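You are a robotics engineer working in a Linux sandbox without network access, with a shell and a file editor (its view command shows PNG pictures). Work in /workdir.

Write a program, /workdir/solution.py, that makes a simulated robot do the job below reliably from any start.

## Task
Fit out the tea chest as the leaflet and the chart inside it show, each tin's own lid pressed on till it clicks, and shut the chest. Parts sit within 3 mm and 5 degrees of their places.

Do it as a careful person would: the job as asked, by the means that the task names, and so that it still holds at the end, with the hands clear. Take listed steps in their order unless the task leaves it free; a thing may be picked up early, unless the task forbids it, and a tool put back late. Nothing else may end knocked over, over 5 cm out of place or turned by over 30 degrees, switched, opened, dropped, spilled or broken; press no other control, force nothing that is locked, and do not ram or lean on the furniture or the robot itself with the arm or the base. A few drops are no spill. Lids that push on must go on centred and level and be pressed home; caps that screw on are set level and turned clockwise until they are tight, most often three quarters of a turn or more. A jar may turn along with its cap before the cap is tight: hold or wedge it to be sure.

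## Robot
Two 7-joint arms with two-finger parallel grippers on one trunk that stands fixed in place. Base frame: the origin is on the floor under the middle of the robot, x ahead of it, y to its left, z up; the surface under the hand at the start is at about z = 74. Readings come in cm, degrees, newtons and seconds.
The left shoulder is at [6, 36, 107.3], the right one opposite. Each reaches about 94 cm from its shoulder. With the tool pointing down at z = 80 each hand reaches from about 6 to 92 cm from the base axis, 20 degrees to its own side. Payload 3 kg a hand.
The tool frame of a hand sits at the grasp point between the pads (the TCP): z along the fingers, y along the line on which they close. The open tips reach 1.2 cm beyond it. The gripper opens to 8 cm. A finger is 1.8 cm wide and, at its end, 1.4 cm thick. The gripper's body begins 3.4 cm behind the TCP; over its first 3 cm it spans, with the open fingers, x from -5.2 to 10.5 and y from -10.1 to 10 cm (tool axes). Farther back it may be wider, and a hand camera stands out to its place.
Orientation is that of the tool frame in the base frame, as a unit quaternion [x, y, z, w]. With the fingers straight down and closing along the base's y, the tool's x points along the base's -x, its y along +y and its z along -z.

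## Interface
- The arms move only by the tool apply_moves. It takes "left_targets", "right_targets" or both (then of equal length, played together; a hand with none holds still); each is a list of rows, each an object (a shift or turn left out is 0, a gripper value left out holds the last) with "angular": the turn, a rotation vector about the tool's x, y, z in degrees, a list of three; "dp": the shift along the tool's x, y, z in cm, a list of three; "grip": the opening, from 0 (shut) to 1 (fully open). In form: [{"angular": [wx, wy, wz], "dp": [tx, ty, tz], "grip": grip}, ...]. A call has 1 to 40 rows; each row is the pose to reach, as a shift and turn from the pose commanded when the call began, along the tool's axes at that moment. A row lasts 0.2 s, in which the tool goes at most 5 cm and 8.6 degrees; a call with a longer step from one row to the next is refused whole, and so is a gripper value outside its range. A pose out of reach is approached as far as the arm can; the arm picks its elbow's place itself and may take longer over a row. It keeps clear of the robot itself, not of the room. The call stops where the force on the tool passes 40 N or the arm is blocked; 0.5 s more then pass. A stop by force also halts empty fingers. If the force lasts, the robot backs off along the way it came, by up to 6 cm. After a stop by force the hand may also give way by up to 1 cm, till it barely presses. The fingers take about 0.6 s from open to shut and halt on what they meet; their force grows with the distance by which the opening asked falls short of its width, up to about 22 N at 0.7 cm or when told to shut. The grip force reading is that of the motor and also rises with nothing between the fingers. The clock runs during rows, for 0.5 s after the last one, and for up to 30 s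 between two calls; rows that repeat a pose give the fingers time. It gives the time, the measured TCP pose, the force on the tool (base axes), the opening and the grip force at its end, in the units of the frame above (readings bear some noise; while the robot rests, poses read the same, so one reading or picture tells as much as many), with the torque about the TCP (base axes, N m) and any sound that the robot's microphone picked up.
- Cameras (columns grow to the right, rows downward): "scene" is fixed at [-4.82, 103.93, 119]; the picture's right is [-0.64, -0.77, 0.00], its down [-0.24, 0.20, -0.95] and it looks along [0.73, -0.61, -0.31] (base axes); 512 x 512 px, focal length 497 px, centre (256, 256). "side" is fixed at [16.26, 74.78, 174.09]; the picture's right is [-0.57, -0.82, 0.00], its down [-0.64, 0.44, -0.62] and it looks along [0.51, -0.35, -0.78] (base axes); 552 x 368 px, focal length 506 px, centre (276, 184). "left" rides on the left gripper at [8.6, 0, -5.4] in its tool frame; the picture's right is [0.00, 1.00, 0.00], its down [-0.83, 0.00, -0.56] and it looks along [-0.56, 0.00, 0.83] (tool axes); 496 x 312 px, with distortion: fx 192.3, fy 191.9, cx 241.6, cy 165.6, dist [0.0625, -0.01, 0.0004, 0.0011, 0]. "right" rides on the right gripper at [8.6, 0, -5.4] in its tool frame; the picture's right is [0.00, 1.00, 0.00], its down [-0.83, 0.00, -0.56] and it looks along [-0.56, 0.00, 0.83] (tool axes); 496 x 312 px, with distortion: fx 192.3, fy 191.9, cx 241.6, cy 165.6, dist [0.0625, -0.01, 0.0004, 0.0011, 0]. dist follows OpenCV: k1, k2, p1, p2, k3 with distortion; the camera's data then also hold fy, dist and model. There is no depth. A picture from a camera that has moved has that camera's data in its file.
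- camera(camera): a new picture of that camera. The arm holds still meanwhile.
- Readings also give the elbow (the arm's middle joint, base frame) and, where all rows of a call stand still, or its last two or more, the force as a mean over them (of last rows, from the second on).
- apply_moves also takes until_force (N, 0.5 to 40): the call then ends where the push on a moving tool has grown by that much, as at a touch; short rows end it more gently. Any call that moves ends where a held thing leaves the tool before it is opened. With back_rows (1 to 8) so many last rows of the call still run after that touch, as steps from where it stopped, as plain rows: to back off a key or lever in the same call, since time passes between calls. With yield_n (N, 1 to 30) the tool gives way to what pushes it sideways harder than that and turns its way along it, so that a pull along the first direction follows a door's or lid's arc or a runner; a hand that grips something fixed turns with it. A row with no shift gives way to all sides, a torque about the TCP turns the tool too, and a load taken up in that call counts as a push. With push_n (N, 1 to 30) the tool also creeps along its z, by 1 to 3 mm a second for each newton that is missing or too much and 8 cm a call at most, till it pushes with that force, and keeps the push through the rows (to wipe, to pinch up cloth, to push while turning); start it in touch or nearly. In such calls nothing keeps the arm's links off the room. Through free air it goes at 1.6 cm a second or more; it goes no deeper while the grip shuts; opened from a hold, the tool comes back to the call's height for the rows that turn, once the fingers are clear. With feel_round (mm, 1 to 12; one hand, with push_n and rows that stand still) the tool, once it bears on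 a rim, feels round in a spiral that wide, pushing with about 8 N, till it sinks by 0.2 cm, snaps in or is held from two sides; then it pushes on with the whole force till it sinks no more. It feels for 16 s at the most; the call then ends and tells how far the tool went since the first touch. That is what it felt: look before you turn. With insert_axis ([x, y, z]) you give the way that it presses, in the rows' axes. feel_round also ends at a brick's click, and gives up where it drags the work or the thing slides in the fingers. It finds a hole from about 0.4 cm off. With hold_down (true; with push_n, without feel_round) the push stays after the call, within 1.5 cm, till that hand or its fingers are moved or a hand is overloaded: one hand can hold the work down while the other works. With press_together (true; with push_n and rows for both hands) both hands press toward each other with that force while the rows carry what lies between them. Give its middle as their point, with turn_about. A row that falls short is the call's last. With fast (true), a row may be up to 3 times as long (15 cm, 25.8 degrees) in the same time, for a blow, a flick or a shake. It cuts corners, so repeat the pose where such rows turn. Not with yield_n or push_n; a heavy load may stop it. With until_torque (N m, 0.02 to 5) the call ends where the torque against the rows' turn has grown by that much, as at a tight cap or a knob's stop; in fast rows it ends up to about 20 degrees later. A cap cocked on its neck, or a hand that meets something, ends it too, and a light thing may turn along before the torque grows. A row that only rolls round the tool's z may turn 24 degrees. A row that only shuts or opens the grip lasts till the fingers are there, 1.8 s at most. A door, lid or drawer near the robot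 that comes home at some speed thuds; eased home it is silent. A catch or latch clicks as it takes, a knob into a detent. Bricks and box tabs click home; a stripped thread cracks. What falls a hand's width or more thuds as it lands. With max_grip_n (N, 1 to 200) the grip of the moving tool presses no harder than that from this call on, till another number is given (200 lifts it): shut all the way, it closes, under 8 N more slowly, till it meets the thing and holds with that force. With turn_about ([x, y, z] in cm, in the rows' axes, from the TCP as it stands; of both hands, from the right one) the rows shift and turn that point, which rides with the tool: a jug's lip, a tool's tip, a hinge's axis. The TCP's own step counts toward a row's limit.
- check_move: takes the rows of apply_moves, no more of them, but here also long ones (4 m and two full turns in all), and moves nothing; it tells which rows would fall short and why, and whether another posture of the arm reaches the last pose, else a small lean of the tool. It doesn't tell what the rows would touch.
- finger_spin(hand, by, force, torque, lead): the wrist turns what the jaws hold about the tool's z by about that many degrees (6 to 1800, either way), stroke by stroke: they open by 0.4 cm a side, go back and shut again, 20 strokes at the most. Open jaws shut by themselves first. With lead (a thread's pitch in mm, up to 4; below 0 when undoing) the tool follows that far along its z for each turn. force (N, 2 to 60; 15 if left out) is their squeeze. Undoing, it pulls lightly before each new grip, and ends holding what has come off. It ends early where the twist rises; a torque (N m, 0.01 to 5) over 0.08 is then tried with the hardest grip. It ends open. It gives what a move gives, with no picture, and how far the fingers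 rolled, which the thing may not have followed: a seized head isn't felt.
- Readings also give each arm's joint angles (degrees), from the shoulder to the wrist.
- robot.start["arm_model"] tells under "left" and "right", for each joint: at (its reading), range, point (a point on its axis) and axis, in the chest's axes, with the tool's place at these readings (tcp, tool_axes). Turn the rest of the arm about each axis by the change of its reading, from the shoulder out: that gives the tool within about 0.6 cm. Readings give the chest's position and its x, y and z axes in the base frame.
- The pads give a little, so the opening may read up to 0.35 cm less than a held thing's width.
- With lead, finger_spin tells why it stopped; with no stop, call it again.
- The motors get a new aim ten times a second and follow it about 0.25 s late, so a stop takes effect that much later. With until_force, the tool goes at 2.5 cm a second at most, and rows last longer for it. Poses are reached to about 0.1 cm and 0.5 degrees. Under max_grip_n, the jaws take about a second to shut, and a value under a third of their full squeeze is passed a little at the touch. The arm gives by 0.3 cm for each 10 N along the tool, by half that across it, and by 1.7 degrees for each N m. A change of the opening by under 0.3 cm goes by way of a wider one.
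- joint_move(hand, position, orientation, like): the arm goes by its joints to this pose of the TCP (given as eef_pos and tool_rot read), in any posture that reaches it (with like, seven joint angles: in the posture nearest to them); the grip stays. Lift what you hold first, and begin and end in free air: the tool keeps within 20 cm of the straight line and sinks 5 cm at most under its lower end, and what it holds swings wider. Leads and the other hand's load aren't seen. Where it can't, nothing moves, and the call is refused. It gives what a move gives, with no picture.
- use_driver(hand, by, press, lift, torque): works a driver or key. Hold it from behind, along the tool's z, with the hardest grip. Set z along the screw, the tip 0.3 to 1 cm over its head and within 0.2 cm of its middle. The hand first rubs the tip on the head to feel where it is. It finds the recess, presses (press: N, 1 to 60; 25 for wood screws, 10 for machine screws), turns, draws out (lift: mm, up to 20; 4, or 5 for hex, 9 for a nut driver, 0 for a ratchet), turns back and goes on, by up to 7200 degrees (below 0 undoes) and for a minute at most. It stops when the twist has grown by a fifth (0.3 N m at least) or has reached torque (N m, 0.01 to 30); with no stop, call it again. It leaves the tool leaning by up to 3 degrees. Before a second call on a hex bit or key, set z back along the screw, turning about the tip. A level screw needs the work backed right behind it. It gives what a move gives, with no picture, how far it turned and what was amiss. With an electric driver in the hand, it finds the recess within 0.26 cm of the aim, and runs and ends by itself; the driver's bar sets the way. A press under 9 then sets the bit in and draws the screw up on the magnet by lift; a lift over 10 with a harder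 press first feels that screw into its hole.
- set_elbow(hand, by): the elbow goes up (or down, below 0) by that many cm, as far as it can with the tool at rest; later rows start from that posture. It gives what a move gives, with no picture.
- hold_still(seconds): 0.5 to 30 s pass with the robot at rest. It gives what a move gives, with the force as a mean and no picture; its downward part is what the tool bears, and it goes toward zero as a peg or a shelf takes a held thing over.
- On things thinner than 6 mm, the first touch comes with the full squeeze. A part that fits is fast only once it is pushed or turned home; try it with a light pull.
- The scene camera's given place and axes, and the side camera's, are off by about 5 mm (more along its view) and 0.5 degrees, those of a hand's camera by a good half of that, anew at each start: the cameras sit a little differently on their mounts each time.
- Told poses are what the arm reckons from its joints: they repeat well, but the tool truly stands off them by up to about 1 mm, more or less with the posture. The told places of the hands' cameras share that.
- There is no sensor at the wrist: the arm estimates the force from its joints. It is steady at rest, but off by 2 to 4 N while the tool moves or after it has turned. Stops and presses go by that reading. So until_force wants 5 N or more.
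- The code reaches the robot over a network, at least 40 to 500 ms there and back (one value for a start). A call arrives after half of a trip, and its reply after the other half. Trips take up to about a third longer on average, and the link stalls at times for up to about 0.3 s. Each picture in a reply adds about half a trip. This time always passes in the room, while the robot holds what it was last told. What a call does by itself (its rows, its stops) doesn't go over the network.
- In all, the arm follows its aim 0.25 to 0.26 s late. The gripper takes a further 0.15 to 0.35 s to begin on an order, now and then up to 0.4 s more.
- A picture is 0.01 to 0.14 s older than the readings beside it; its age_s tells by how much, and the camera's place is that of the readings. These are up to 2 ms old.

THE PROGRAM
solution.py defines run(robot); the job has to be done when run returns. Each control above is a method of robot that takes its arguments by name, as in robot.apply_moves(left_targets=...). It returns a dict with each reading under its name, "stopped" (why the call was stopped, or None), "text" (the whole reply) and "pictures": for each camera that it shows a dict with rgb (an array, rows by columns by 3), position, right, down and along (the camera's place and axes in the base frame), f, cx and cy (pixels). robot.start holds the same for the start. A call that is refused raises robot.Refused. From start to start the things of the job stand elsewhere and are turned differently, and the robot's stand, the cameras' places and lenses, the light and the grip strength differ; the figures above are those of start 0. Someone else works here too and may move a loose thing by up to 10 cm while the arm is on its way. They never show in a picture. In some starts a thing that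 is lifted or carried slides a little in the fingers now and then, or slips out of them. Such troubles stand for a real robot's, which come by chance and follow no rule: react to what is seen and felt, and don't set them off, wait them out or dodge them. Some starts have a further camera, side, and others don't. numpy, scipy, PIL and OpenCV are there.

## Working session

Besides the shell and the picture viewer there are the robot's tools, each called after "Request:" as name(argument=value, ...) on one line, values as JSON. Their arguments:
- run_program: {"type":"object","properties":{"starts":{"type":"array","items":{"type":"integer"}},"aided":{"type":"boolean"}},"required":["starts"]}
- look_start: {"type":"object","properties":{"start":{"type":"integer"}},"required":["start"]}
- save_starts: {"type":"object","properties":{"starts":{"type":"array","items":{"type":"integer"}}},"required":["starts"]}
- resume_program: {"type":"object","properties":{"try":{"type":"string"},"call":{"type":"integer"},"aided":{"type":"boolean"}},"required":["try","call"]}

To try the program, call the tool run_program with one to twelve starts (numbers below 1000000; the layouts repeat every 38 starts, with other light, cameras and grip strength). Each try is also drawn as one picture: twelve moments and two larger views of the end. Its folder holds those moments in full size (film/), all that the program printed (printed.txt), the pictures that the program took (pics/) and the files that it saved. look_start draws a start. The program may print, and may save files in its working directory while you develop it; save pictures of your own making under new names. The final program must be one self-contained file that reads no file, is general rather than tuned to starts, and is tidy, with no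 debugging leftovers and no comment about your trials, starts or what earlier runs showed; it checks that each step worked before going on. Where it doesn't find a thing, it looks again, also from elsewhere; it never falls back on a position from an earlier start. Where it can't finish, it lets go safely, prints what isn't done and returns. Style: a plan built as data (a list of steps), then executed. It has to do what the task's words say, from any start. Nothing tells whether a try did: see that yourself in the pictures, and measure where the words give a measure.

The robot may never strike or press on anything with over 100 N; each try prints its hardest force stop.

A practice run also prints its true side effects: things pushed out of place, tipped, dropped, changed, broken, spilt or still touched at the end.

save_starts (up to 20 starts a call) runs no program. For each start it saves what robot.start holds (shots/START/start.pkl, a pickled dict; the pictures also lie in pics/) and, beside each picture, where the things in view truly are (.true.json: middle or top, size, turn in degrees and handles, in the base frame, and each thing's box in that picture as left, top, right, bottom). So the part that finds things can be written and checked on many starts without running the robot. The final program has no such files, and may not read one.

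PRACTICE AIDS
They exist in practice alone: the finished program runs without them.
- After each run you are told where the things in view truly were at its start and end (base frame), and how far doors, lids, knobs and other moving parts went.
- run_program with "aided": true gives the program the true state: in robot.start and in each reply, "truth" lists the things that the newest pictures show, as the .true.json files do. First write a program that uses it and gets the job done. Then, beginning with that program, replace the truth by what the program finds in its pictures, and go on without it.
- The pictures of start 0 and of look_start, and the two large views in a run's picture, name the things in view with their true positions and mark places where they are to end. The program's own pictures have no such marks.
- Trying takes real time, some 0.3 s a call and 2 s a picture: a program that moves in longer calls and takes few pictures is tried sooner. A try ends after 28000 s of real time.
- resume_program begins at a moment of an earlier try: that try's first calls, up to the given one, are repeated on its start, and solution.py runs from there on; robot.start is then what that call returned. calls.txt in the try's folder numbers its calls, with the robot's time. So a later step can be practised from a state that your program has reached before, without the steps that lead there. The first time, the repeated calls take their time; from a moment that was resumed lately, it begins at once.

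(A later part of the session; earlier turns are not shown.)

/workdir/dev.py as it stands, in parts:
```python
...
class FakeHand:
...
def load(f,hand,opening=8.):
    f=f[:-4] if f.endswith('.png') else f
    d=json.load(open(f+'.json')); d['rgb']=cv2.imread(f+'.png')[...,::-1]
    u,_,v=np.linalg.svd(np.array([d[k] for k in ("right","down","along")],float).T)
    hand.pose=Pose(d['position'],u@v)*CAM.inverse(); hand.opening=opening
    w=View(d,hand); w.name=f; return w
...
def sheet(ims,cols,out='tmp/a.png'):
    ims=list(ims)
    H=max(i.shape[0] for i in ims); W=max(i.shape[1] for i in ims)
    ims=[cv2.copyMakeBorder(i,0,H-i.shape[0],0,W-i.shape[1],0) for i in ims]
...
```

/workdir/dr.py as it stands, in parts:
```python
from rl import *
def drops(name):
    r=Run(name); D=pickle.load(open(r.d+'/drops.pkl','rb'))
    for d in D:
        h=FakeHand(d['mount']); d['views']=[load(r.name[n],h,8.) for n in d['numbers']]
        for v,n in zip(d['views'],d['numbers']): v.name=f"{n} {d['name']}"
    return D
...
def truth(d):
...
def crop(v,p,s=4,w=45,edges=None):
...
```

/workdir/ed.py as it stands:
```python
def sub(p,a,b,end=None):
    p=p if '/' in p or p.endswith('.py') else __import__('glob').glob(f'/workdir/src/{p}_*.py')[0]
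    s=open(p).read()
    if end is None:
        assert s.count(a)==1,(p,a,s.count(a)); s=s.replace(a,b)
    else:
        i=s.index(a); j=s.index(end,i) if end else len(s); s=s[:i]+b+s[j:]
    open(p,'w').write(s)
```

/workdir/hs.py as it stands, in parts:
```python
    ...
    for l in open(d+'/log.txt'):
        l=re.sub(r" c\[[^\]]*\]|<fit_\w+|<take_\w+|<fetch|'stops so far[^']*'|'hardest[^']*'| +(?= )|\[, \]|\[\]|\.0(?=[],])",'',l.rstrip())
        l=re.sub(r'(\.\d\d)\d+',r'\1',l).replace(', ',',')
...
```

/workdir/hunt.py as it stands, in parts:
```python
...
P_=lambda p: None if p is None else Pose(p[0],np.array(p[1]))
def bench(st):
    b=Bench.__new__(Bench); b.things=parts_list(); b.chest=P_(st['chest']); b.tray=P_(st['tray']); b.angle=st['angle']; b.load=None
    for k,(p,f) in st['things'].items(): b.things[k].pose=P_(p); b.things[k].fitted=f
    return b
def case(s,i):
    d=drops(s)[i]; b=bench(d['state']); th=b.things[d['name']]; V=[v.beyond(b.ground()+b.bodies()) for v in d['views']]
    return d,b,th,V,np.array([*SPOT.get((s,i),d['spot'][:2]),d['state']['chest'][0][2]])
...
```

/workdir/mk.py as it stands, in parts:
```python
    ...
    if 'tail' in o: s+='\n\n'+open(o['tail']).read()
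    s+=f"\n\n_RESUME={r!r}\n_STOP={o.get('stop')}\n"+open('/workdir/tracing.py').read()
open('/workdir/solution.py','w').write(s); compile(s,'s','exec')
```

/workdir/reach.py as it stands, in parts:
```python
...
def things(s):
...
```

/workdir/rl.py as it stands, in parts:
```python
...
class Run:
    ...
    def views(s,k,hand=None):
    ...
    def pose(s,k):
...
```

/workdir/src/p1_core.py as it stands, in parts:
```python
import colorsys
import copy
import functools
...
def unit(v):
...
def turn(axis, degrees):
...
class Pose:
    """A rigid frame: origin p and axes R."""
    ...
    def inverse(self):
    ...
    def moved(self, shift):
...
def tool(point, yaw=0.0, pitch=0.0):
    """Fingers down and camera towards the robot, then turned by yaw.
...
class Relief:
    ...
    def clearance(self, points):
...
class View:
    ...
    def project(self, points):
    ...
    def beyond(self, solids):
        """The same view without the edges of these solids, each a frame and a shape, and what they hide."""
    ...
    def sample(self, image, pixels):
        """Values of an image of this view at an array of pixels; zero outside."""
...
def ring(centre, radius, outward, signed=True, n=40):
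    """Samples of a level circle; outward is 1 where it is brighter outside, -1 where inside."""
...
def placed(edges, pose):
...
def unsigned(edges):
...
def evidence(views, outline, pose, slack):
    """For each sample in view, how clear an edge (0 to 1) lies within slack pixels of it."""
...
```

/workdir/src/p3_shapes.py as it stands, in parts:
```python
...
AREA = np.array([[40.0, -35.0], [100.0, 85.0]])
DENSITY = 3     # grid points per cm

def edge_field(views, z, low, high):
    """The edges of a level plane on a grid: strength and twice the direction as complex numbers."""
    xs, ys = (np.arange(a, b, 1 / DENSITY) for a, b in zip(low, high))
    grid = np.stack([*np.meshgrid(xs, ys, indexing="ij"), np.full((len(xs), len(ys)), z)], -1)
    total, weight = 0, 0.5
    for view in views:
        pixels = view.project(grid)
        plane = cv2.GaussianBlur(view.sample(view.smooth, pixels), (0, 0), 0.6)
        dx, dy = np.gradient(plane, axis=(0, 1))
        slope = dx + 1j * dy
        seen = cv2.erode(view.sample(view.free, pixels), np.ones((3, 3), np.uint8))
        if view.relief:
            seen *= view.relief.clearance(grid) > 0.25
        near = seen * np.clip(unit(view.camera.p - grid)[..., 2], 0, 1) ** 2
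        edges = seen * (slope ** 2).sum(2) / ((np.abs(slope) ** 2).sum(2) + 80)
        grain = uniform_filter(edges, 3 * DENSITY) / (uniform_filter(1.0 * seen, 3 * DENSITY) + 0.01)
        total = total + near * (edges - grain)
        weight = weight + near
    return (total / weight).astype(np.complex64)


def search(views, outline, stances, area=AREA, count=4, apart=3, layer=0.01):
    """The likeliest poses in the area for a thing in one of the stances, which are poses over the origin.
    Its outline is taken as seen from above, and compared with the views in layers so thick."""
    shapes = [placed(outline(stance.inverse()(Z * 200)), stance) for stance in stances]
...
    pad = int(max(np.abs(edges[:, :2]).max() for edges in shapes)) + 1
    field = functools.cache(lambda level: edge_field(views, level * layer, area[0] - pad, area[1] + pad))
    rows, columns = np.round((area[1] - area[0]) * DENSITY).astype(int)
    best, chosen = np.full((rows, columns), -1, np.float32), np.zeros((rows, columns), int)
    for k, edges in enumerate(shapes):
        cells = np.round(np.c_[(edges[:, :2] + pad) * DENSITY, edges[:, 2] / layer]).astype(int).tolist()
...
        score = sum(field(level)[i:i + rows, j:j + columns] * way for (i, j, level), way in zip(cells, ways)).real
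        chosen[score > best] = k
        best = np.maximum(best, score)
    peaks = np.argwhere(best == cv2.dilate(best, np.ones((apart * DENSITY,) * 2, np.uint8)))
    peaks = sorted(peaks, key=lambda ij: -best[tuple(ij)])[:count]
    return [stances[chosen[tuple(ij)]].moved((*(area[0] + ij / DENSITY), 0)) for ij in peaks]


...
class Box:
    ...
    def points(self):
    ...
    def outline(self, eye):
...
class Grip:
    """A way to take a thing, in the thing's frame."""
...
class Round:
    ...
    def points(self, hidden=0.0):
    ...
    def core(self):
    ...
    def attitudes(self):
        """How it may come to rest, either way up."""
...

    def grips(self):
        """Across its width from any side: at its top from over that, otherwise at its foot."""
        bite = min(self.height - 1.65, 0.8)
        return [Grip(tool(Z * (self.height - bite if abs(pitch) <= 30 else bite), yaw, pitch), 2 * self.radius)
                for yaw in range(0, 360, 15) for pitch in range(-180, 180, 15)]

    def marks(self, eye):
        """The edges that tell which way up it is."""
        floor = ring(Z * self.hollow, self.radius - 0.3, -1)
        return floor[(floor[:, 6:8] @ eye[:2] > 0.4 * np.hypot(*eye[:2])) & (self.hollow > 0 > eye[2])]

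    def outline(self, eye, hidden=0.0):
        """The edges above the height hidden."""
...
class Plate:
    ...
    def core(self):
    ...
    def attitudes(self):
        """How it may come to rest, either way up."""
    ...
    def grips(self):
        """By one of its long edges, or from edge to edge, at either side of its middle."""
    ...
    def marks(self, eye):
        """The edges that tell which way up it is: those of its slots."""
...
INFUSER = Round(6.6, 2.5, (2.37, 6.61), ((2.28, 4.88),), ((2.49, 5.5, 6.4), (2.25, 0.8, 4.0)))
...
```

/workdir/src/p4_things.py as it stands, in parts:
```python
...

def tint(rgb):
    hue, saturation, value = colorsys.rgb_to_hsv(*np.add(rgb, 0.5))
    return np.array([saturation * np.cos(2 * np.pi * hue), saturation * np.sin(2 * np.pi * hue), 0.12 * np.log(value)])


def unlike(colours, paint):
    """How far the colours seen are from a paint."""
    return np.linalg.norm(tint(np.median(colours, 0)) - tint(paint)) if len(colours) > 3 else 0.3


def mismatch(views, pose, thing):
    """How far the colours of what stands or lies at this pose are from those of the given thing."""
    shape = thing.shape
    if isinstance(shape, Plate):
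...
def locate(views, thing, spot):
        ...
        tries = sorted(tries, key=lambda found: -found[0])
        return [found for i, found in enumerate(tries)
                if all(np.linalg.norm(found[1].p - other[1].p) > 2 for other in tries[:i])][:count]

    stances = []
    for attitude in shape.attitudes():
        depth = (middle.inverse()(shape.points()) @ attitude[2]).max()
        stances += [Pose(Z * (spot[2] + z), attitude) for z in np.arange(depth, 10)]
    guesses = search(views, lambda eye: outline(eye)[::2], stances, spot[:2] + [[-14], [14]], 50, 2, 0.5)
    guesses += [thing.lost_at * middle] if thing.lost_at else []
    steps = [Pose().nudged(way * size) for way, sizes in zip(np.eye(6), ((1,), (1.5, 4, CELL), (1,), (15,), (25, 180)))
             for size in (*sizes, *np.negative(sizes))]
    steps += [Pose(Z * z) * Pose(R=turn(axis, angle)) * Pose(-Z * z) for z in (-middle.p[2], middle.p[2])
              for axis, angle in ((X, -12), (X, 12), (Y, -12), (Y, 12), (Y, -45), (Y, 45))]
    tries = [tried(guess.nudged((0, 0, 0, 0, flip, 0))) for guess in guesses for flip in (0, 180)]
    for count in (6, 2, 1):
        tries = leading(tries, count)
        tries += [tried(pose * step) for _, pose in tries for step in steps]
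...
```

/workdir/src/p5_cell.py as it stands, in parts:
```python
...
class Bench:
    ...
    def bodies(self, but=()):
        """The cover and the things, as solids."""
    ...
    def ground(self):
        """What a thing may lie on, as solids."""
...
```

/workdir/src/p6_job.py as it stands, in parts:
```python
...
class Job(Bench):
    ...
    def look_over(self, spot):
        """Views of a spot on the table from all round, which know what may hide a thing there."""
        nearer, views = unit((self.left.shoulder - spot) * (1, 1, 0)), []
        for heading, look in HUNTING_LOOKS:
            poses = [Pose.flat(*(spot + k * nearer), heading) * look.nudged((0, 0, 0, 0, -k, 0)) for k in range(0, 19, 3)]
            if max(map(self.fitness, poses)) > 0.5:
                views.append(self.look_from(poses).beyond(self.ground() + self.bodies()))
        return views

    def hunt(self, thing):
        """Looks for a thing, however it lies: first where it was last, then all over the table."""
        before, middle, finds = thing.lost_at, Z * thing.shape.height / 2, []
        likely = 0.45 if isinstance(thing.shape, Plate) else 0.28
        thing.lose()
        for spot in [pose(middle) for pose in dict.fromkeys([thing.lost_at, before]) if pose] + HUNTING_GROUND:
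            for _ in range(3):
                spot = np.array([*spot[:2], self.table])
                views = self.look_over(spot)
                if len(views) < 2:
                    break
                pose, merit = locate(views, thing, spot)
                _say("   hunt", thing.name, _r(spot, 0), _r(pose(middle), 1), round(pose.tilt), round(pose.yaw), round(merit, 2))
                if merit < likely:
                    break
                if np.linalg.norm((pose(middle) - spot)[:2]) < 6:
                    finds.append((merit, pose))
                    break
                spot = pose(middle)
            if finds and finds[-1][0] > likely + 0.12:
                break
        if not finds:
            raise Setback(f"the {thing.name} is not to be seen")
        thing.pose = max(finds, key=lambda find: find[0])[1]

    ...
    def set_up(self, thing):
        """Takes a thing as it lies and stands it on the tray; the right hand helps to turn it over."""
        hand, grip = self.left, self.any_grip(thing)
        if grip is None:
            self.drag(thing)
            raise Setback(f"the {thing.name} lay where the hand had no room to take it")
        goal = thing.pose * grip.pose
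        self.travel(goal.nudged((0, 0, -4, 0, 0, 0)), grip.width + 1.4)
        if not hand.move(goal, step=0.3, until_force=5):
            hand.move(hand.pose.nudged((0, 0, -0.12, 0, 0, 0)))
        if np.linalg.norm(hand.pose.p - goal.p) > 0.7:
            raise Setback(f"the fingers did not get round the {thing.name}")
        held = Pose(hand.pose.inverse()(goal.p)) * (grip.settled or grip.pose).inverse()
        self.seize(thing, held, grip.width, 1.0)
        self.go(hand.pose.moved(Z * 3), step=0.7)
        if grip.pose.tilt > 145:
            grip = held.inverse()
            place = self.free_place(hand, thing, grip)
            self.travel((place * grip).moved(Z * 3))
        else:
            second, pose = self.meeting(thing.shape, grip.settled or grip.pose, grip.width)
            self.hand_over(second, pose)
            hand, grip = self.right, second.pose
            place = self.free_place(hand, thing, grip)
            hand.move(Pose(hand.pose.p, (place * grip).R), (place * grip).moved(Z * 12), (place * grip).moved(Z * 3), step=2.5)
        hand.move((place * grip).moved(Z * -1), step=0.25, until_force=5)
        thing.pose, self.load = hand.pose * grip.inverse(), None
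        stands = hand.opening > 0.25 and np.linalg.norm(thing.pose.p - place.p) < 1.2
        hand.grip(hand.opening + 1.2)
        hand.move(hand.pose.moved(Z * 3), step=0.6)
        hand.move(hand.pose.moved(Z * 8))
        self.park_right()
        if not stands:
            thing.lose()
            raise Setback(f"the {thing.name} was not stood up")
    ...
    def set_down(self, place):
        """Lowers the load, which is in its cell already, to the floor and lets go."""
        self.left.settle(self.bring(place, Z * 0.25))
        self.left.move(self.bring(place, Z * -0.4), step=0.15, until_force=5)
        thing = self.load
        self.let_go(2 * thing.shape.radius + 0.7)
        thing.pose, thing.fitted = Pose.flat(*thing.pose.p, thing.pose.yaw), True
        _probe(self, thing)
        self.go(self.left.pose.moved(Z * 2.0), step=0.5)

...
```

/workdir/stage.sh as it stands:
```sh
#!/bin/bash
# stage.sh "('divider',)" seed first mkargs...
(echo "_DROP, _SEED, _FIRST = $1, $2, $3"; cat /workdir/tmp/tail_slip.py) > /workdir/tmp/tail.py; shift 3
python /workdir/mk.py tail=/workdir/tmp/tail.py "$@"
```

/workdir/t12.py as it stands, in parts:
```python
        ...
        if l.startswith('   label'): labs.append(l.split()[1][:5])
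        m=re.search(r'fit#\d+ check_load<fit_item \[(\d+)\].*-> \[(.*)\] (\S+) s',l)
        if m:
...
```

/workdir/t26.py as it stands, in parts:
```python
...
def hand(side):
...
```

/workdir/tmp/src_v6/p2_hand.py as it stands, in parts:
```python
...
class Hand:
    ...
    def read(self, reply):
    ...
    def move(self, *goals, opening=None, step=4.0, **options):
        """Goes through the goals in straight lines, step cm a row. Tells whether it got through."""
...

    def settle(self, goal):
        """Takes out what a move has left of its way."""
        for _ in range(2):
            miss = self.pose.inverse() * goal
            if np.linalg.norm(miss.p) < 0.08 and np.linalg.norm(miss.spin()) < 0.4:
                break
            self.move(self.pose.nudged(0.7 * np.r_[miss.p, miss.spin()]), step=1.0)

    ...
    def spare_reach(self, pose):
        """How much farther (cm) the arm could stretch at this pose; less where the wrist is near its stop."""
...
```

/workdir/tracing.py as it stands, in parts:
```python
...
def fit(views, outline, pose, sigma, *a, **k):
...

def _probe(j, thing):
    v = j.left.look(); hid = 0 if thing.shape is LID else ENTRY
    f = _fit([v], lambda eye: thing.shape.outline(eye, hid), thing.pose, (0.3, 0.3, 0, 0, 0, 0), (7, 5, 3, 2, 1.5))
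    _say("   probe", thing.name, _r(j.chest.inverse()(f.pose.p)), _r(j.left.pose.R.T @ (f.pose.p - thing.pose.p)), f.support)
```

```bash
cd /workdir; python - <<'E'
from ed import sub
sub('p3','''    def grips(self):
        """Across its width''','''    def grips(self):
        """Across its width from any side: at its top from over that, otherwise at its foot, or near it with the tips."""
        bite, ways = min(self.height - 1.65, 0.8), list(itertools.product(range(0, 360, 15), range(-180, 180, 15)))
        poses = [tool(Z * (self.height - bite if abs(pitch) <= 30 else bite), yaw, pitch) for yaw, pitch in ways]
        poses += [tool(Z * z, yaw, pitch) * Pose(Z * -0.7) for z in (0.9, 2.2) for yaw, pitch in ways
                  if 60 <= abs(pitch) <= 120 and z < self.height / 2]
        return [Grip(pose, 2 * self.radius) for pose in poses]

''','    def marks(self, eye):')
sub('p6','''        nearer, views = unit((self.left.shoulder - spot) * (1, 1, 0)), []
''','''        nearer, views = unit((self.left.shoulder - spot) * (1, 1, 0)), []
        known = self.ground() + self.bodies([thing for thing in self.things.values() if thing.lost_at])
''')
sub('p6','.beyond(self.ground() + self.bodies())','.beyond(known)')
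sub('hunt.py',"b.things[k].fitted=f","b.things[k].fitted=f; b.things[k].lost_at=P_(st.get('lost',{}).get(k)) if len(st.get('lost',{}).get(k) or ())==2 else None")
sub('hunt.py',"b.ground()+b.bodies()","b.ground()+b.bodies([t for t in b.things.values() if t.lost_at])")
E
OMP_NUM_THREADS=1 python t26.py "[('028_start9',i,1) for i in (1,2,4)]+[('028_start13',i,1) for i in (3,4,15)]" | paste -s | sed 's/##/\n/g; s/\t/ /g; s/  */ /g' | cut -c1-210
cat > t32.py <<'E'
from hunt import *
d,b,th,V,spot=case('028_start13',10)
f=fit(V,INFUSER.outline,Pose((62.6,20.1,75.0)),(.5,.5,.3,5,5,0),(7,5,3,2)); print(f.pose.p,f.pose.tilt,f.support)
d2,b2,th2,V2,spot2=case('028_start13',12); P2=P_(d2['found'][:2])*Pose(Z*3.3)*Pose(R=turn(Y,180))*Pose(Z*-3.3)
for z in (6.5,6.0,5.7,5.4,5.1,0.3):
    o=[]
    for r in (1.8,1.9,2.0,2.1,2.2):
        def m(eye):
            e=ring(Z*z,r,1,False); return e[e[:,6:8]@eye[:2]<-0.3*np.hypot(*eye[:2])]
        o.append(f"{evidence(V,m,f.pose,1.0).mean():.2f}/{evidence(V2,m,P2,2.5).mean():.2f}")
    print(z,*o)
E
python t32.py
```

```text
 028_start9 1 green tin [71.4 47.8 77.4] 89 any grip [-0.65, -0.17, 2.38] 105 0 90 159 0.259449654800549 t 1.4 
 028_start9 2 green tin [73. 47.7 77.4] 89 any grip [-0.59, -0.16, 2.55] 120 0 91 148 0.10155428437734136 t 1.4 
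 028_start9 4 green tin [72.4 47.5 77.5] 89 any grip [-0.65, -0.17, 2.38] 105 0 96 159 0.3257365607266938 t 1.4 
 028_start13 3 red tin [82.1 51.6 77.4] 89 any grip [0.7, -0.0, 2.2] 90 0 -49 179 0.3579758042116209 t 1.4 
 028_start13 4 red tin [80.5 50.3 77.5] 90 any grip [0.7, -0.0, 2.2] 90 0 -48 180 0.4062678385596231 t 1.4 
 028_start13 15 white tin [68.9 63.2 77.4] 89 any grip [-0.59, -0.34, 2.38] 105 0 135 147 -0.016684008011431356 t 1.8
[62.55095577 20.18203832 74.84960547] 1.2524991283190405 0.5740740740740741
6.5 0.37/0.20 0.39/0.26 0.23/0.31 0.25/0.41 0.16/0.75
6.0 0.42/0.13 0.47/0.16 0.57/0.22 0.69/0.26 0.43/0.31
5.7 0.49/0.14 0.34/0.17 0.27/0.18 0.36/0.25 0.39/0.29
5.4 0.35/0.16 0.43/0.19 0.46/0.19 0.34/0.23 0.34/0.30
5.1 0.07/0.22 0.24/0.21 0.38/0.26 0.48/0.26 0.33/0.28
0.3 0.34/0.39 0.39/0.42 0.51/0.39 0.34/0.33 0.31/0.33
```

```bash
cd /workdir; python - <<'E'
from ed import sub
sub('p3','''    hollow: float = 0   # how deep it is hollow underneath
''','''    hollow: float = 0   # how deep it is hollow underneath
    inside: tuple = ()  # radius and height of the edges that show through its open top
''')
sub('p3','''        floor = ring(Z * self.hollow''','''        edges = [ring(Z * z, r, 1, False) for r, z in self.inside if eye[2] > self.height]
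        edges += [ring(Z * self.hollow, self.radius - 0.3, -1)] if self.hollow > 0 > eye[2] else []
        edges = np.vstack([np.zeros((0, 10)), *edges])
        return edges[unit(edges[:, :2]) @ eye[:2] < -0.4 * np.hypot(*eye[:2])]

''','    def outline(self, eye, hidden=0.0):')
sub('p3',"((2.49, 5.5, 6.4), (2.25, 0.8, 4.0)))","((2.49, 5.5, 6.4), (2.25, 0.8, 4.0)),\n                inside=((2.1, 6.0), (1.95, 5.4)))")
E
awk '/=== step 15/,/=== step 16/' runs/028_start9/log.txt | grep -E -B7 "setback" | grep -vE "look|fit#|cpu|^--" | sed -E "s/ c\[[^]]*\]//; s/'hardest[^']*'//; s/<fit_item//; s/  +/ /g" | cut -c1-220 | tail -22; OMP_NUM_THREADS=1 python hunt.py "[('028_start13',i) for i in (8,10,11,12,17)]+[('025_start9',9)]"
```

```text
!!! setback the honey jar has left the hand
719 l take_round<insert n1 p[73.0, 59.4, 83.4] h-46 F[-1.8, 1.0, 1.4] w6.4 
720 l pick<take_round<insert n6 {'until_force': 7} p[73.0, 59.3, 80.8] h-46 F[0.6, 1.7, 0.1] w6.4 
721 l grip<seize<pick n1 p[73.0, 59.3, 80.8] h-46 F[0.9, 1.6, 0.1] w4.58 
722 l pick<take_round<insert n3 p[73.0, 59.3, 82.8] h-46 F[1.2, 1.0, -3.0] w4.58 
!!! setback the honey jar has left the hand
 any grip [0.0, 0.0, 5.6] 180 0 -65 180 0.6359140310022476
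773 l travel<set_up<take_round n2 p[67.3, -8.1, 84.5] h-65 F[1.2, 1.4, -0.4] w6.19 
774 l set_up<take_round<insert n14 {'until_force': 5} p[67.2, -8.2, 80.5] h-65 F[-0.7, -2.0, -0.4] w6.19 
775 l grip<seize<set_up n1 p[67.2, -8.2, 80.5] h-66 F[0.2, -1.3, 0.2] w4.69 
776 l set_up<take_round<insert n5 p[67.2, -8.2, 83.5] h-66 F[0.0, -0.5, -1.9] w4.48 
 place [-7.31, -4.6, 0.9] 0 0.7055041595891779
777 l travel<set_up<take_round n30 p[67.2, -8.3, 88.2] h-42 F[0.2, -1.1, 0.0] w0.0 stopped in row 9 (left hand): the held thing left the tool; the commanded pose is now the measured one 
!!! setback the honey jar has left the hand
830 l set_up<take_round<insert n5 p[63.9, -10.5, 83.5] h-39 F[0.7, -3.6, -2.6] w4.69 
 place [-10.17, -6.9, 0.9] 0 0.7376773014319102
831 l travel<set_up<take_round n24 p[64.1, -10.5, 83.5] h59 F[1.2, -0.6, -0.5] w4.69 
832 l set_up<take_round<insert n17 {'until_force': 5} p[64.1, -10.5, 82.6] h59 F[-1.3, -0.2, -1.9] w4.51 stopped in row 6 (left hand): F 
833 l grip<set_up<take_round n1 p[64.1, -10.5, 82.6] h60 F[-1.4, 0.1, -0.2] w5.71 
834 l set_up<take_round<insert n6 p[64.1, -10.5, 85.6] h60 F[0.5, -0.5, -1.7] w5.71 
835 l set_up<take_round<insert n2 p[64.1, -10.6, 93.5] h60 F[-0.1, -1.2, -2.4] w5.71 
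!!! setback the honey jar was not stood up
028_start13 8 infuser t19 m0.44 c0.19 [62.5 20.1 78.2] tilt 1
028_start13 10 infuser t18 m0.40 c0.22 [62.4 20.2 78.3] tilt 2
028_start13 11 infuser t18 m0.49 c0.17 [62.7 20.4 78.3] tilt 1
028_start13 12 infuser t17 m0.55 c0.06 [67.4 -8.8 78. ] tilt 176
028_start13 17 purple tin t18 m0.59 c0.18 [60.5 33.1 77.3] tilt 1
025_start9 9 white lid t16 m0.80 c0.06 [55.5 34.2 74.7] tilt 178 true []
```

```bash
cd /workdir; python - <<'E'
import glob,re
for d in sorted(glob.glob('runs/02[0-8]*')):
    try: L=open(d+'/log.txt').read().split('\n')
    except: continue
    for i,l in enumerate(L):
        if 'left the tool' in l and not any('staged' in x for x in L[i-2:i]):
            step=[x for x in L[:i] if x.startswith('===')][-1].split()[2]
            print(d[5:],'step',step,l.split()[2][:30],re.search(r'row \d+',l).group(0),[re.search(r' w(\S+)',x).group(1) for x in L[i-4:i] if re.search(r' w\d',x)])
E
awk '/=== step 15/,/=== step 16/' runs/028_start9/log.txt | grep -E "^(722|723|724) " | sed -E "s/ c\[[^]]*\]//; s/'hardest[^']*'//; s/  +/ /g" | cut -c1-200
for r in 023_start9 023_start13 023_start6 028_start13; do awk '/=== step 15/,/=== step 16/' runs/$r/log.txt | grep -E "pick<|travel<look_from<insert|in hand" | grep -oE " w[0-9.]+|in hand.*" | paste -s | cut -c1-200; done
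```

```text
023_start37 step 6 travel<fit_divider row 9 ['2.85', '2.85', '0.53', '0.53']
028_start9 step 15 travel<look_from<insert row 8 ['6.4', '6.4', '4.58', '4.58']
028_start9 step 15 travel<set_up<take_round row 9 ['6.19', '4.69', '4.48']
722 l pick<take_round<insert n3 p[73.0, 59.3, 82.8] h-46 F[1.2, 1.0, -3.0] w4.58 
723 l travel<look_from<insert n31 p[72.9, 59.3, 95.2] h-46 F[0.6, 0.4, 1.1] w0.0 stopped in row 8 (left hand): the held thing left the tool; the commanded pose is now the measured one 
724 l get_clear<stand_back<recover n4 p[72.9, 59.3, 99.0] h-46 F[1.2, 1.1, -0.3] w0.0 
 w6.4	 w4.51	 w4.51	 w4.51	in hand [0.1, 0.04, -0.04] [0.1, 0.3, -0.0] 0.82 59
 w6.4	 w4.52	 w4.52	 w4.52	in hand [0.02, 0.04, -0.04] [-0.2, 0.0, 0.0] 0.82 61
 w6.4	 w4.5	 w4.5	 w4.49	in hand [0.11, 0.01, 0.03] [-0.3, 0.0, 0.0] 0.92 66
 w6.36	 w4.54	 w5.34	 w0.0	 w6.36	 w4.54	 w4.54	in hand [0.06, 0.03, 0.02] [-0.3, 0.4, 0.0] 0.89 64
```

```bash
cd /workdir; python - <<'E'
from ed import sub
sub('p2','''    def settle(self, goal):''','''    def feel(self, goal, slack):
        """Goes gently to the goal and tells whether it met nothing. The force reading drifts,
        so it goes on twice more where it stops farther than slack from the goal."""
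        for _ in range(3):
            through = self.move(goal, step=0.25, until_force=5)
            if through or np.linalg.norm(self.pose.p - goal.p) < slack:
                break
        return through

    def settle(self, goal):''')
sub('p6','''        if not hand.move(goal, step=0.3, until_force=5):
''','''        if not hand.feel(goal, 0.7):
''')
sub('p6','''        hand.move((place * grip).moved(Z * -1), step=0.25, until_force=5)
''','''        hand.feel((place * grip).moved(Z * -1), 1.6)
''')
sub('p6','''        _probe(self, thing)
''','')
sub('tracing.py','def _probe','','')
E
tail -3 tracing.py; sed -n '5,7p' runs/023_start9/calls.txt | cut -c1-150; ./stage.sh "('lid',)" 2 1 resume=023_start9:16
```

```text
    _hunts.append(dict(name=thing.name, spot=spot, numbers=[v.number for v in views], state=_state(_job[0]), mount=_r([*m.p, *m.spin()], 4), found=(r[0].p, r[0].R, r[1])))
    _pickle.dump(_hunts, open("drops.pkl", "wb")); return r

5 6.2 s camera
6 7.9 s apply_moves
7 8.1 s camera
resume at call 303
```

Request:
resume_program(try="023_start9", call=303)

```text
start 9: the program ran to its end; ended at 4502 s after 1471 calls; force stops 1, the hardest at 40 N; side effects: none; picture: runs/029_start9/film.png
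truly, at the start (base frame, cm): tea chest middle [73.5, 29.9, 76.7], turned -79.0 degrees; long divider middle [87.8, -3.9, 76.9], turned -91.0 degrees; short divider middle [82.8, 3.7, 76.9], turned -91.0 degrees; short divider middle [82.7, -11.3, 76.9], turned -91.0 degrees; short divider middle [77.8, -3.7, 76.9], turned -91.0 degrees; green tea tin middle [72.7, 50.7, 78.0], turned -106.0 degrees; red tea tin middle [64.2, 68.1, 78.0], turned -92.0 degrees; yellow tea tin middle [81.9, 59.0, 78.0], turned -78.0 degrees; blue tea tin middle [63.7, 50.9, 78.0], turned -106.0 degrees; white tea tin middle [73.1, 67.9, 78.0], turned -92.0 degrees; purple tea tin middle [63.9, 59.5, 78.0], turned -78.0 degrees; tea infuser middle [82.1, 67.6, 78.2], turned 178.0 degrees; small honey jar middle [72.9, 59.3, 78.1], turned -92.0 degrees; green tin lid middle [71.1, -3.7, 75.6], turned 179.0 degrees; red tin lid middle [62.4, -12.8, 75.6], turned 179.0 degrees; yellow tin lid middle [62.6, 5.6, 75.6], turned 179.0 degrees
truly, at the end (base frame, cm): tea chest middle [73.4, 30.0, 76.7], turned -79.0 degrees; long divider middle [73.4, 30.0, 77.0], turned -79.0 degrees; short divider middle [72.3, 36.1, 77.0], turned 11.0 degrees; short divider middle [73.4, 30.1, 77.0], turned 11.0 degrees; short divider middle [74.6, 23.9, 77.0], turned 10.0 degrees; green tea tin middle [74.7, 39.7, 78.1], turned -80.0 degrees; red tea tin middle [75.9, 33.7, 78.1], turned -80.0 degrees; yellow tea tin middle [77.2, 27.8, 78.6], turned -86.0 degrees; blue tea tin middle [68.7, 38.5, 78.1], turned -84.0 degrees; white tea tin middle [69.8, 32.6, 78.1], turned -80.0 degrees; purple tea tin middle [70.6, 26.6, 78.1], turned -70.0 degrees; tea infuser middle [78.9, 21.0, 78.4], turned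 146.0 degrees; small honey jar middle [72.0, 20.5, 78.2], turned -74.0 degrees; green tin lid middle [72.2, 25.5, 80.9], turned -134.0 degrees; red tin lid middle [75.2, 23.9, 81.6], turned -121.0 degrees; yellow tin lid middle [71.0, 19.2, 81.3], turned 152.0 degrees
press the green lid on: the green lid is not to be seen.
press the green lid on: the green lid is not to be seen.
press the green lid on: the green lid is not to be seen.
press the green lid on: the green lid is not to be seen.
FAILED press the green lid on
press the red lid on: the red lid is not to be seen.
press the red lid on: the red lid is not to be seen.
press the red lid on: the red lid is not to be seen.
press the red lid on: the red lid is not to be seen.
FAILED press the red lid on
press the yellow lid on: the yellow lid is not to be seen.
press the yellow lid on: the yellow lid is not to be seen.
press the yellow lid on: the yellow lid is not to be seen.
press the yellow lid on: the yellow lid is not to be seen.
FAILED press the yellow lid on
press the white lid on: something is in the left hand's way.
press the white lid on: the left hand was stopped in row 5 (left hand): the force on the tool passed its limit at 40 N (the readings are from after the stop); the commanded pose is now the measured one.
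press the white lid on: the left hand was stopped in row 5 (left hand): the force on the tool changed by as much as was asked; the commanded pose now lies on the row's line, as far along as the tool got.
press the white lid on: the left hand was stopped in row 5 (left hand): the force on the tool changed by as much as was asked; the commanded pose now lies on the row's line, as far along as the tool got.
FAILED press the white lid on
press the purple lid on: the purple lid lay where the hand had no room to take it.
press the purple lid on: the purple lid did not click.
press the purple lid on: the purple lid did not click.
press the purple lid on: the purple lid did not click.
FAILED press the purple lid on
shut the chest: the cover is not down.
shut the chest: the chest is not where it was.
shut the chest: the chest is not where it was.
shut the chest: the chest is not where it was.
shut the chest: the chest is not where it was.
FAILED shut the chest
```

```bash
cd /workdir; python hs.py 029 | cut -c1-520; cat > t30.py <<'E'
from hunt import *
D=drops('029_start9'); ims=[]
for n,c in (('green lid',(72.2,25.5,81)),('red lid',(75.2,23.9,81.6)),('yellow lid',(71,19.2,81.3))):
    i=[i for i,d in enumerate(D) if d['name']==n][0]; print(n,i,D[i]['spot'].round())
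    for v in D[i]['views'][:4]: ims.append(crop(v,c,2,75))
sheet(ims,4)
E
python t30.py
```

```text
#### runs/029_start9

## step 16 after call | note staged drop green lid 15 | !!! setback the green lid has left the hand | hunt green lid [72,32,74] [63.6,43.2,79] 59 90 -0.17 | hunt green lid [64,14,74] [53.7,-7.9,82.5] 53 0 -0.19 | hunt green lid [64,38,74] [76.9,41.1,83.6] 40 14 -0.01 | hunt green lid [66,-10,74] [51.1,-10.7,77.5] 86 20 -0.27 | hunt green lid [68,62,74] [72.5,28.2,85.8] 9 1 0.11 | hunt green lid [82,10,74] [91.2,24.4,77.7] 134 -149 -0.18 | hunt green lid [84,44,74] [92.1,37.1,78.4] 98 -107 0.13 | !!! setback the gre
## step 17 after call | note staged drop red lid 19 | !!! setback the red lid has left the hand | hunt red lid [74,33,74] [79.1,30.3,84] 84 13 0.1 | hunt red lid [64,14,74] [72.1,24.3,83.8] 75 169 0.39 | hunt red lid [72,24,74] [80.2,33.1,82.7] 50 19 0.25 | hunt red lid [64,38,74] [78.1,29.3,84.4] 41 31 0.1 | hunt red lid [66,-10,74] [77,-20.9,76.6] 120 -179 -0.09 | hunt red lid [68,62,74] [75.6,70.4,77.5] 66 90 0.01 | hunt red lid [82,10,74] [81.4,22.2,83.2] 28 13 0.07 | hunt red lid [84,44,74] [80.5,31.5,83] 50 1
## step 18 after call | note staged drop yellow lid 10 | !!! setback the yellow lid has left the hand | hunt yellow lid [75,27,74] [79.8,36.9,82.4] 49 164 0.2 | hunt yellow lid [64,14,74] [65,18.4,84] 101 -179 0.18 | hunt yellow lid [64,38,74] [77.8,37.4,83] 147 -172 0.28 | hunt yellow lid [66,-10,74] [77.3,-21.2,76.1] 120 -179 0.05 | hunt yellow lid [68,62,74] [82,70.6,76.6] 67 90 0.09 | hunt yellow lid [82,10,74] [80.8,21.5,83.9] 86 11 0.2 | hunt yellow lid [84,44,74] [82,30.1,81.5] 94 176 0.17 | !!! setback the 
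## step 19 after call | note staged drop blue lid 21 | !!! setback the blue lid has left the hand | hunt blue lid [57,30,74] [57.2,30.2,74.8] 179 180 0.71 | any grip [-0,-0,-0.25] 0 0 -15 179 0.42 | meeting [0,0,1.65] 180.0 [(-45,90),(-15,90)] | place [-3.02,0,0.9] 0 0.74
## step 20 after call | note staged drop white lid 9 | !!! setback the white lid has left the hand | hunt white lid [92,40,74] [95,35.5,77.8] 141 -157 0.51 | note drag [-5,0,0] -0.0 160.0 -3.56 | note tight [-0.52] -0.52 | !!! setback something is in the left hand's way | hunt white lid [65,14,74] [65.1,13.8,74.7] 0 0 0.71 | 1431 l pick<press_on n5 {'until_force': 7} p[65.1,13.8,76.3] h-0 F[-1.7,1.1,2.1] w6.86 stopped in row 5 (left hand): the force on the tool passed its | !!! setback the left hand was stopped in 
## step 21 after call | note staged drop purple lid 13 | !!! setback the purple lid has left the hand | hunt purple lid [69,26,74] [62.6,37.6,79.4] 100 -9 0.03 | hunt purple lid [64,14,74] [48.1,-3.7,79.1] 90 54 -0.22 | hunt purple lid [64,38,74] [64,39.1,76.7] 91 178 0.49 | note drag [-5,0,0] -29.99 180.0 0.42 | !!! setback the purple lid lay where the hand had no room to take it | hunt purple lid [60,39,74] [59.9,39.4,74.4] 19 0 0.63 | any grip [0,0,1.65] 165 0 -31 175 0.28 | place [-3.02,2.3,0.9] -60 0.74 | !!! 
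green lid 0 [72. 32. 74.]
red lid 30 [74. 33. 74.]
yellow lid 64 [75. 27. 74.]
```

View /workdir/tmp/a.png

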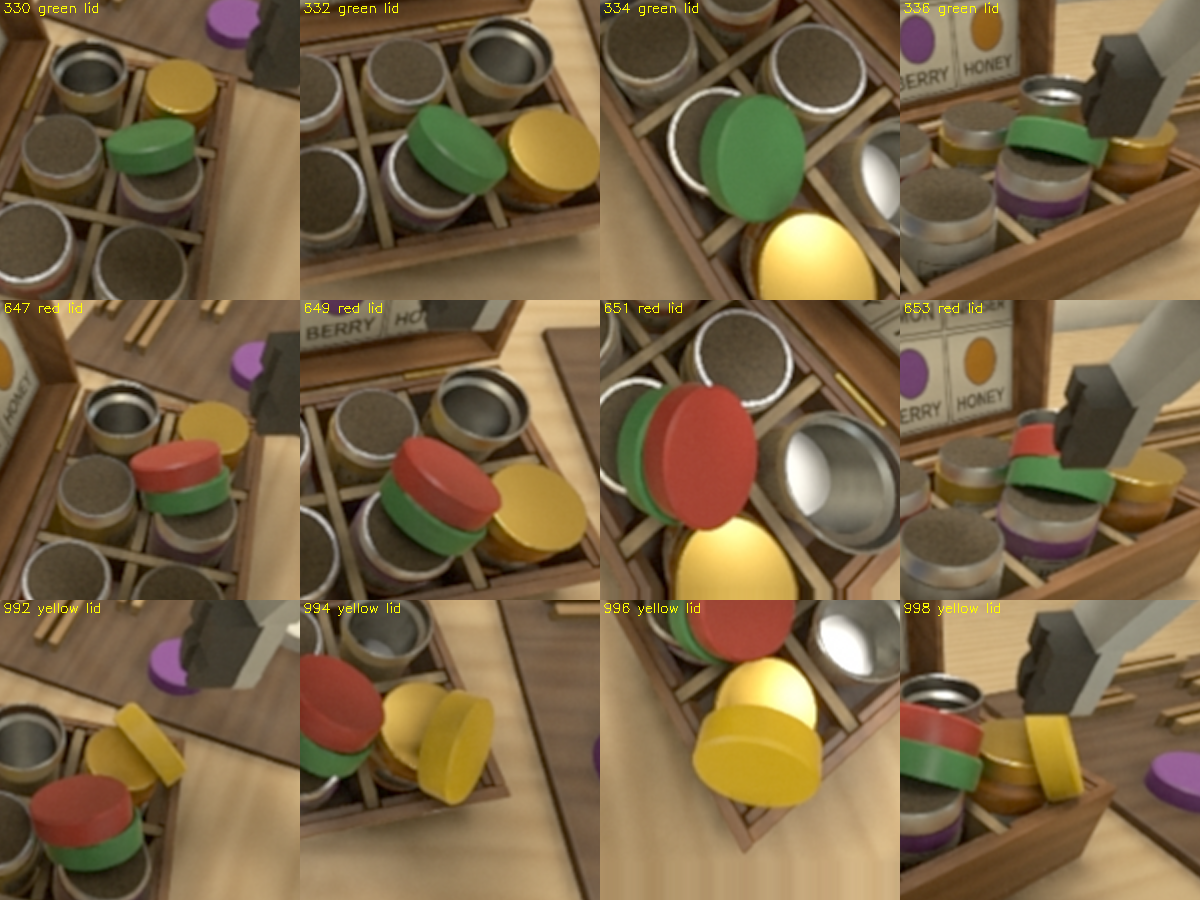

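```bash
cd /workdir; cat > t29.py <<'E'
from hunt import *
import dev, functools, dr
dr_drops=functools.cache(drops)
import hunt; hunt.drops=dr_drops
for i,c in ((0,(72.2,25.5,81.0)),(64,(71.0,19.0,81.3))):
    d,b,th,V,spot=case('029_start9',i); shape=th.shape; middle=Pose(Z*.7)
    def outline(eye): return placed(unsigned(shape.outline(middle(eye))), middle.inverse())
    best=None
    for R in shape.attitudes()[::2]:
      for dz in (0,.8):
        f=fit(d['views'],outline,Pose(np.add(c,(0,0,dz)),R),(0.7,0.7,0.7,10,10,0),(7,5,3,2)); e=evidence(d['views'],outline,f.pose,1.2); s=e.sum()/(len(e)+30)-mismatch(d['views'],f.pose*middle.inverse(),th)
        if best is None or s>best[0]: best=s,f.pose
    T=best[1]; P=T*middle.inverse(); print(i,'unmasked',round(best[0],2),T.p.round(1),round(T.tilt))
    e=evidence(V,outline,T,1.2); print('  masked n',len(e),'edge',round(e.sum()/(len(e)+30),2),'mis',round(mismatch(V,P,th),2),'buried',np.mean(V[0].relief.clearance(P(shape.core()))<-0.3))
    stances=[]
    for attitude in shape.attitudes():
        depth=(middle.inverse()(shape.points())@attitude[2]).max()
        stances+=[Pose(Z*(spot[2]+z),attitude) for z in np.arange(depth,10)]
    G=search(V,lambda eye: outline(eye)[::2],stances,spot[:2]+[[-14],[14]],50,2,0.5)
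    print('  ',[(k,g.p.round(1),round(g.tilt)) for k,g in enumerate(G) if np.linalg.norm(g.p-T.p)<3])
E
OMP_NUM_THREADS=1 python t29.py; grep -E "^14(2[89]|3[01]) " runs/029_start9/log.txt | sed -E "s/ c\[[^]]*\]//; s/  +/ /g" | cut -c1-170
```

```text
0 unmasked 0.71 [72.3 25.3 81.2] 36
  masked n 123 edge 0.7 mis 0.04 buried 0.0
   []
64 unmasked 0.61 [71.2 18.9 81.3] 59
  masked n 99 edge 0.6 mis 0.13 buried 0.0
   [(22, array([72.4, 19.1, 83.7]), 90)]
1428 l travel<look_from<take_round n5 p[65.0, 13.8, 79.0] h0 F[-1.3, 0.1, -1.6] w6.86 
1429 l look look_from<take_round<press_on
1430 l take_round<press_on<fit_lid n1 p[65.1, 13.9, 78.1] h0 F[-0.7, 0.6, -3.0] w6.86 
1431 l pick<take_round<press_on n5 {'until_force': 7} p[65.1, 13.8, 76.3] h-0 F[-1.7, 1.1, 2.1] w6.86 stopped in row 5 (left hand): the force on the tool passed its limit
```

```bash
cd /workdir; python - <<'E'
from ed import sub
sub('p1','import colorsys\n','')
sub('p3','''def edge_field(views, z, low, high):''','''def level_grid(z, low, high):
    xs, ys = (np.arange(a, b, 1 / DENSITY) for a, b in zip(low, high))
    return np.stack([*np.meshgrid(xs, ys, indexing="ij"), np.full((len(xs), len(ys)), z)], -1)


def edge_field(views, grid):
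    """The edges on a level grid: strength and twice the direction as complex numbers."""
''','    total, weight = 0, 0.5')
sub('p3','''def search(views, outline, stances, area=AREA, count=4, apart=3, layer=0.01):''','''def search(views, outline, stances, area=AREA, count=4, apart=3, layer=0.01, hints=()):
    """The likeliest poses in the area for a thing in one of the stances, which are poses over the origin.
    Its outline is taken as seen from above, and compared with the views in layers so thick.
    The hints tell for each view how well each pixel suits the thing's origin."""
    shapes = [placed(outline(stance.inverse()(Z * 200)), stance) for stance in stances]
    shapes = [edges[np.abs(edges[:, 5]) < 0.8] for edges in shapes]
    pad = int(max(np.abs(edges[:, :2]).max() for edges in shapes)) + 1
    rows, columns = np.round((area[1] - area[0]) * DENSITY).astype(int)

    @functools.cache
    def field(level):
        return edge_field(views, level_grid(level * layer, area[0] - pad, area[1] + pad))

    @functools.cache
    def hinted(level):
        grid = level_grid(level * layer, area[0], area[1] + 1)[:rows, :columns]
        return sum(view.sample(hint, view.project(grid)) for view, hint in zip(views, hints)) / len(views)

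    best, chosen = np.full((rows, columns), -1, np.float32), np.zeros((rows, columns), int)
    for k, edges in enumerate(shapes):
        cells = np.round(np.c_[(edges[:, :2] + pad) * DENSITY, edges[:, 2] / layer]).astype(int).tolist()
        ways = (-(edges[:, 3] - 1j * edges[:, 4]) ** 2 / np.linalg.norm(edges[:, 3:5], axis=1).sum()).tolist()
        score = sum(field(level)[i:i + rows, j:j + columns] * way for (i, j, level), way in zip(cells, ways)).real
        score += hinted(round(stances[k].p[2] / layer))
''','        chosen[score > best] = k')
sub('p4','''def tint(rgb):''','''def tint(rgb):
    """Colours as points that move little with the brightness."""
    hsv = cv2.cvtColor(np.float32(rgb).reshape(-1, 1, 3) + 0.5, cv2.COLOR_RGB2HSV).reshape(np.shape(rgb))
    hue, saturation, value = np.radians(hsv[..., 0]), hsv[..., 1], hsv[..., 2]
    return np.stack([saturation * np.cos(hue), saturation * np.sin(hue), 0.12 * np.log(value)], -1)


def painted(view, paint):
    """For each pixel, how much of what is round it has this paint."""
    return cv2.GaussianBlur(np.exp(-np.sum((tint(view.smooth) - tint(paint)) ** 2, -1) / 0.03), (0, 0), 7)


''','def unlike(colours')
sub('p4','''    guesses = search(views, lambda eye: outline(eye)[::2], stances, spot[:2] + [[-14], [14]], 50, 2, 0.5)
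''','''    hints = [0.6 * painted(view, thing.side) for view in views if thing.side is not None]
    guesses = search(views, lambda eye: outline(eye)[::2], stances, spot[:2] + [[-14], [14]], 50, 2, 0.5, hints)
''')
sub('p6','''                if merit < likely:
''','''                if merit < likely or self.left.spare_reach(tool(pose(middle), 0, 20)) < -3:
''')
sub('hunt.py',"SPOT={","import functools; drops=functools.cache(drops)\nSPOT={")
E
time OMP_NUM_THREADS=1 python hunt.py "[('029_start9',i) for i in (0,30,64)]+[('028_start13',i) for i in (0,2,8,14,17)]+[('028_start9',0),('025_start9',9),('025_start13',3),('025_start6',9)]" | cut -c1-120
```

```text
Still running in the background as job /tmp/bash_jobs.1000/0a27e66ddfd5 (pid 8887).
```

```bash
uptime; ps aux --sort=-%cpu | head -5 | cut -c1-150; free -g | head -2; cat /tmp/bash_jobs.1000/0a27e66ddfd5/std*
```

```text
 10:27:27 up 14:28,  0 users,  load average: 0.34, 1.92, 1.44
USER       PID %CPU %MEM    VSZ   RSS TTY      STAT START   TIME COMMAND
root        48  0.6  0.0      0     0 ?        S    Dec22   6:00 [kswapd0]
root         1  0.2  0.3  66220 13764 ?        S<Ll Dec22   2:10 /process_api --firecracker-init --addr 0.0.0.0:2024 --max-ws-buffer-size 32768 --bloc
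               total        used        free      shared  buff/cache   available
Mem:               3           1           2           0           0           2
```

```bash
cd /workdir; kill -- -$(cat /tmp/bash_jobs.1000/0a27e66ddfd5/pid); python - <<'E'
from ed import sub
sub('dr.py','''def drops(name):''','''class Lazy(dict):
    def __missing__(d,k):
        if k!='views': raise KeyError(k)
        h=FakeHand(d['mount']); V=[load(d['run'].name[n],h,8.) for n in d['numbers']]
        for v,n in zip(V,d['numbers']): v.name=f"{n} {d['name']}"
        return V
def drops(name):
    r=Run(name); r.F=None; return [Lazy(d,run=r) for d in pickle.load(open(r.d+'/drops.pkl','rb'))]
''','TN={')
E
time OMP_NUM_THREADS=1 timeout 500 python hunt.py "[('029_start9',i) for i in (0,30,64)]+[('028_start13',i) for i in (0,2,8,14,17)]+[('028_start9',0),('025_start9',9),('025_start13',3),('025_start6',9)]" | cut -c1-120
```

```text
029_start9 0 green lid t12 m0.29 c0.06 [72.3 25.3 82.9] tilt 39
029_start9 30 red lid t13 m0.70 c0.03 [73.2 24.8 82.2] tilt 37
029_start9 64 yellow lid t13 m0.19 c0.23 [78.8 36.8 82.8] tilt 86
028_start13 0 green tin t14 m0.43 c0.02 [74.7 45.1 77.5] tilt 103
028_start13 2 red tin t14 m0.25 c0.14 [80.4 50.7 78.3] tilt 6
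028_start13 8 infuser t13 m0.37 c0.19 [62.7 20.  78.3] tilt 3
028_start13 14 white tin t15 m0.64 c0.07 [68.9 63.1 77.5] tilt 89
028_start13 17 purple tin t14 m0.59 c0.18 [60.5 33.1 77.3] tilt 1
028_start9 0 green tin t14 m0.51 c0.06 [71.4 47.  77.3] tilt 95
025_start9 9 white lid t12 m0.80 c0.06 [55.5 34.2 74.7] tilt 178 true []
025_start13 3 green tin t14 m0.44 c0.05 [73.3 48.5 78.2] tilt 151 true [([72.1, 48.2, 78.0], 180)]
025_start6 9 white lid t13 m0.83 c0.04 [56.7 13.9 74.5] tilt 177 true []
real	1m24.911s
user	2m43.385s
sys	0m0.410s
```

```bash
cd /workdir; python - <<'E'
from ed import sub
sub('p3',', layer=0.01, hints=()):',', layer=0.01):')
sub('p3','''layers so thick.
    The hints tell for each view how well each pixel suits the thing's origin."""''','''layers so thick."""''')
sub('p3','''    rows, columns = np.round((area[1] - area[0]) * DENSITY).astype(int)

    @functools.cache
    def field(level):''','''    field = functools.cache(lambda level: edge_field(views, level_grid(level * layer, area[0] - pad, area[1] + pad)))
    rows, columns = np.round((area[1] - area[0]) * DENSITY).astype(int)
''','    best, chosen =')
sub('p3','''        score += hinted(round(stances[k].p[2] / layer))
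''','')
sub('p4','''def painted(view, paint):''','''def painted_places(views, paint, spot):
    """Yields the places in the open near a spot that show the most of this paint in all views."""
    grid = np.stack([level_grid(spot[2] + z, spot[:2] - 14, spot[:2] + 14) for z in np.arange(0.5, 10, 0.5)])
    votes = 0
    for view in views:
        likeness = np.exp(-np.sum((tint(view.smooth) - tint(paint)) ** 2, -1) / 0.03)
        votes = votes + np.sqrt(view.sample(cv2.GaussianBlur(likeness, (0, 0), 10), view.project(grid)))
    votes *= views[0].relief.clearance(grid) > -0.7
    for _ in range(3):
        place = grid.reshape(-1, 3)[votes.argmax()]
        votes *= np.linalg.norm(grid - place, axis=-1) > 3
        yield place


''','def unlike(colours')
sub('p4','''    hints = [0.6 * painted''','''    guesses = search(views, lambda eye: outline(eye)[::2], stances, spot[:2] + [[-14], [14]], 50, 2, 0.5)
    if isinstance(shape, Round):
        guesses += [Pose(place, R) for place in painted_places(views, thing.side, spot) for R in shape.attitudes()[::3]]
''','    guesses += [thing.lost_at')
E
time OMP_NUM_THREADS=1 timeout 500 python hunt.py "[('029_start9',i) for i in (0,30,64)]+[('028_start13',i) for i in (0,2,8,14,17)]+[('028_start9',0),('025_start13',3)]" | cut -c1-120
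```

```text
029_start9 0 green lid t18 m0.66 c0.04 [72.3 25.3 81.2] tilt 36
029_start9 30 red lid t18 m0.69 c0.03 [73.3 24.8 82.2] tilt 36
029_start9 64 yellow lid t18 m0.22 c0.13 [81.9 24.8 83.7] tilt 88
028_start13 0 green tin t21 m0.42 c0.14 [75.  45.8 77.4] tilt 87
028_start13 2 red tin t20 m0.27 c0.03 [83.4 47.8 76.7] tilt 82
028_start13 8 infuser t19 m0.44 c0.19 [62.5 20.1 78.2] tilt 1
028_start13 14 white tin t21 m0.64 c0.07 [68.9 63.1 77.5] tilt 89
028_start13 17 purple tin t19 m0.59 c0.18 [60.5 33.1 77.3] tilt 1
028_start9 0 green tin t21 m0.51 c0.06 [71.4 47.  77.3] tilt 95
025_start13 3 green tin t21 m0.45 c0.04 [73.3 48.5 78.2] tilt 151 true [([72.1, 48.2, 78.0], 180)]
real	1m40.901s
user	3m17.860s
sys	0m0.366s
```

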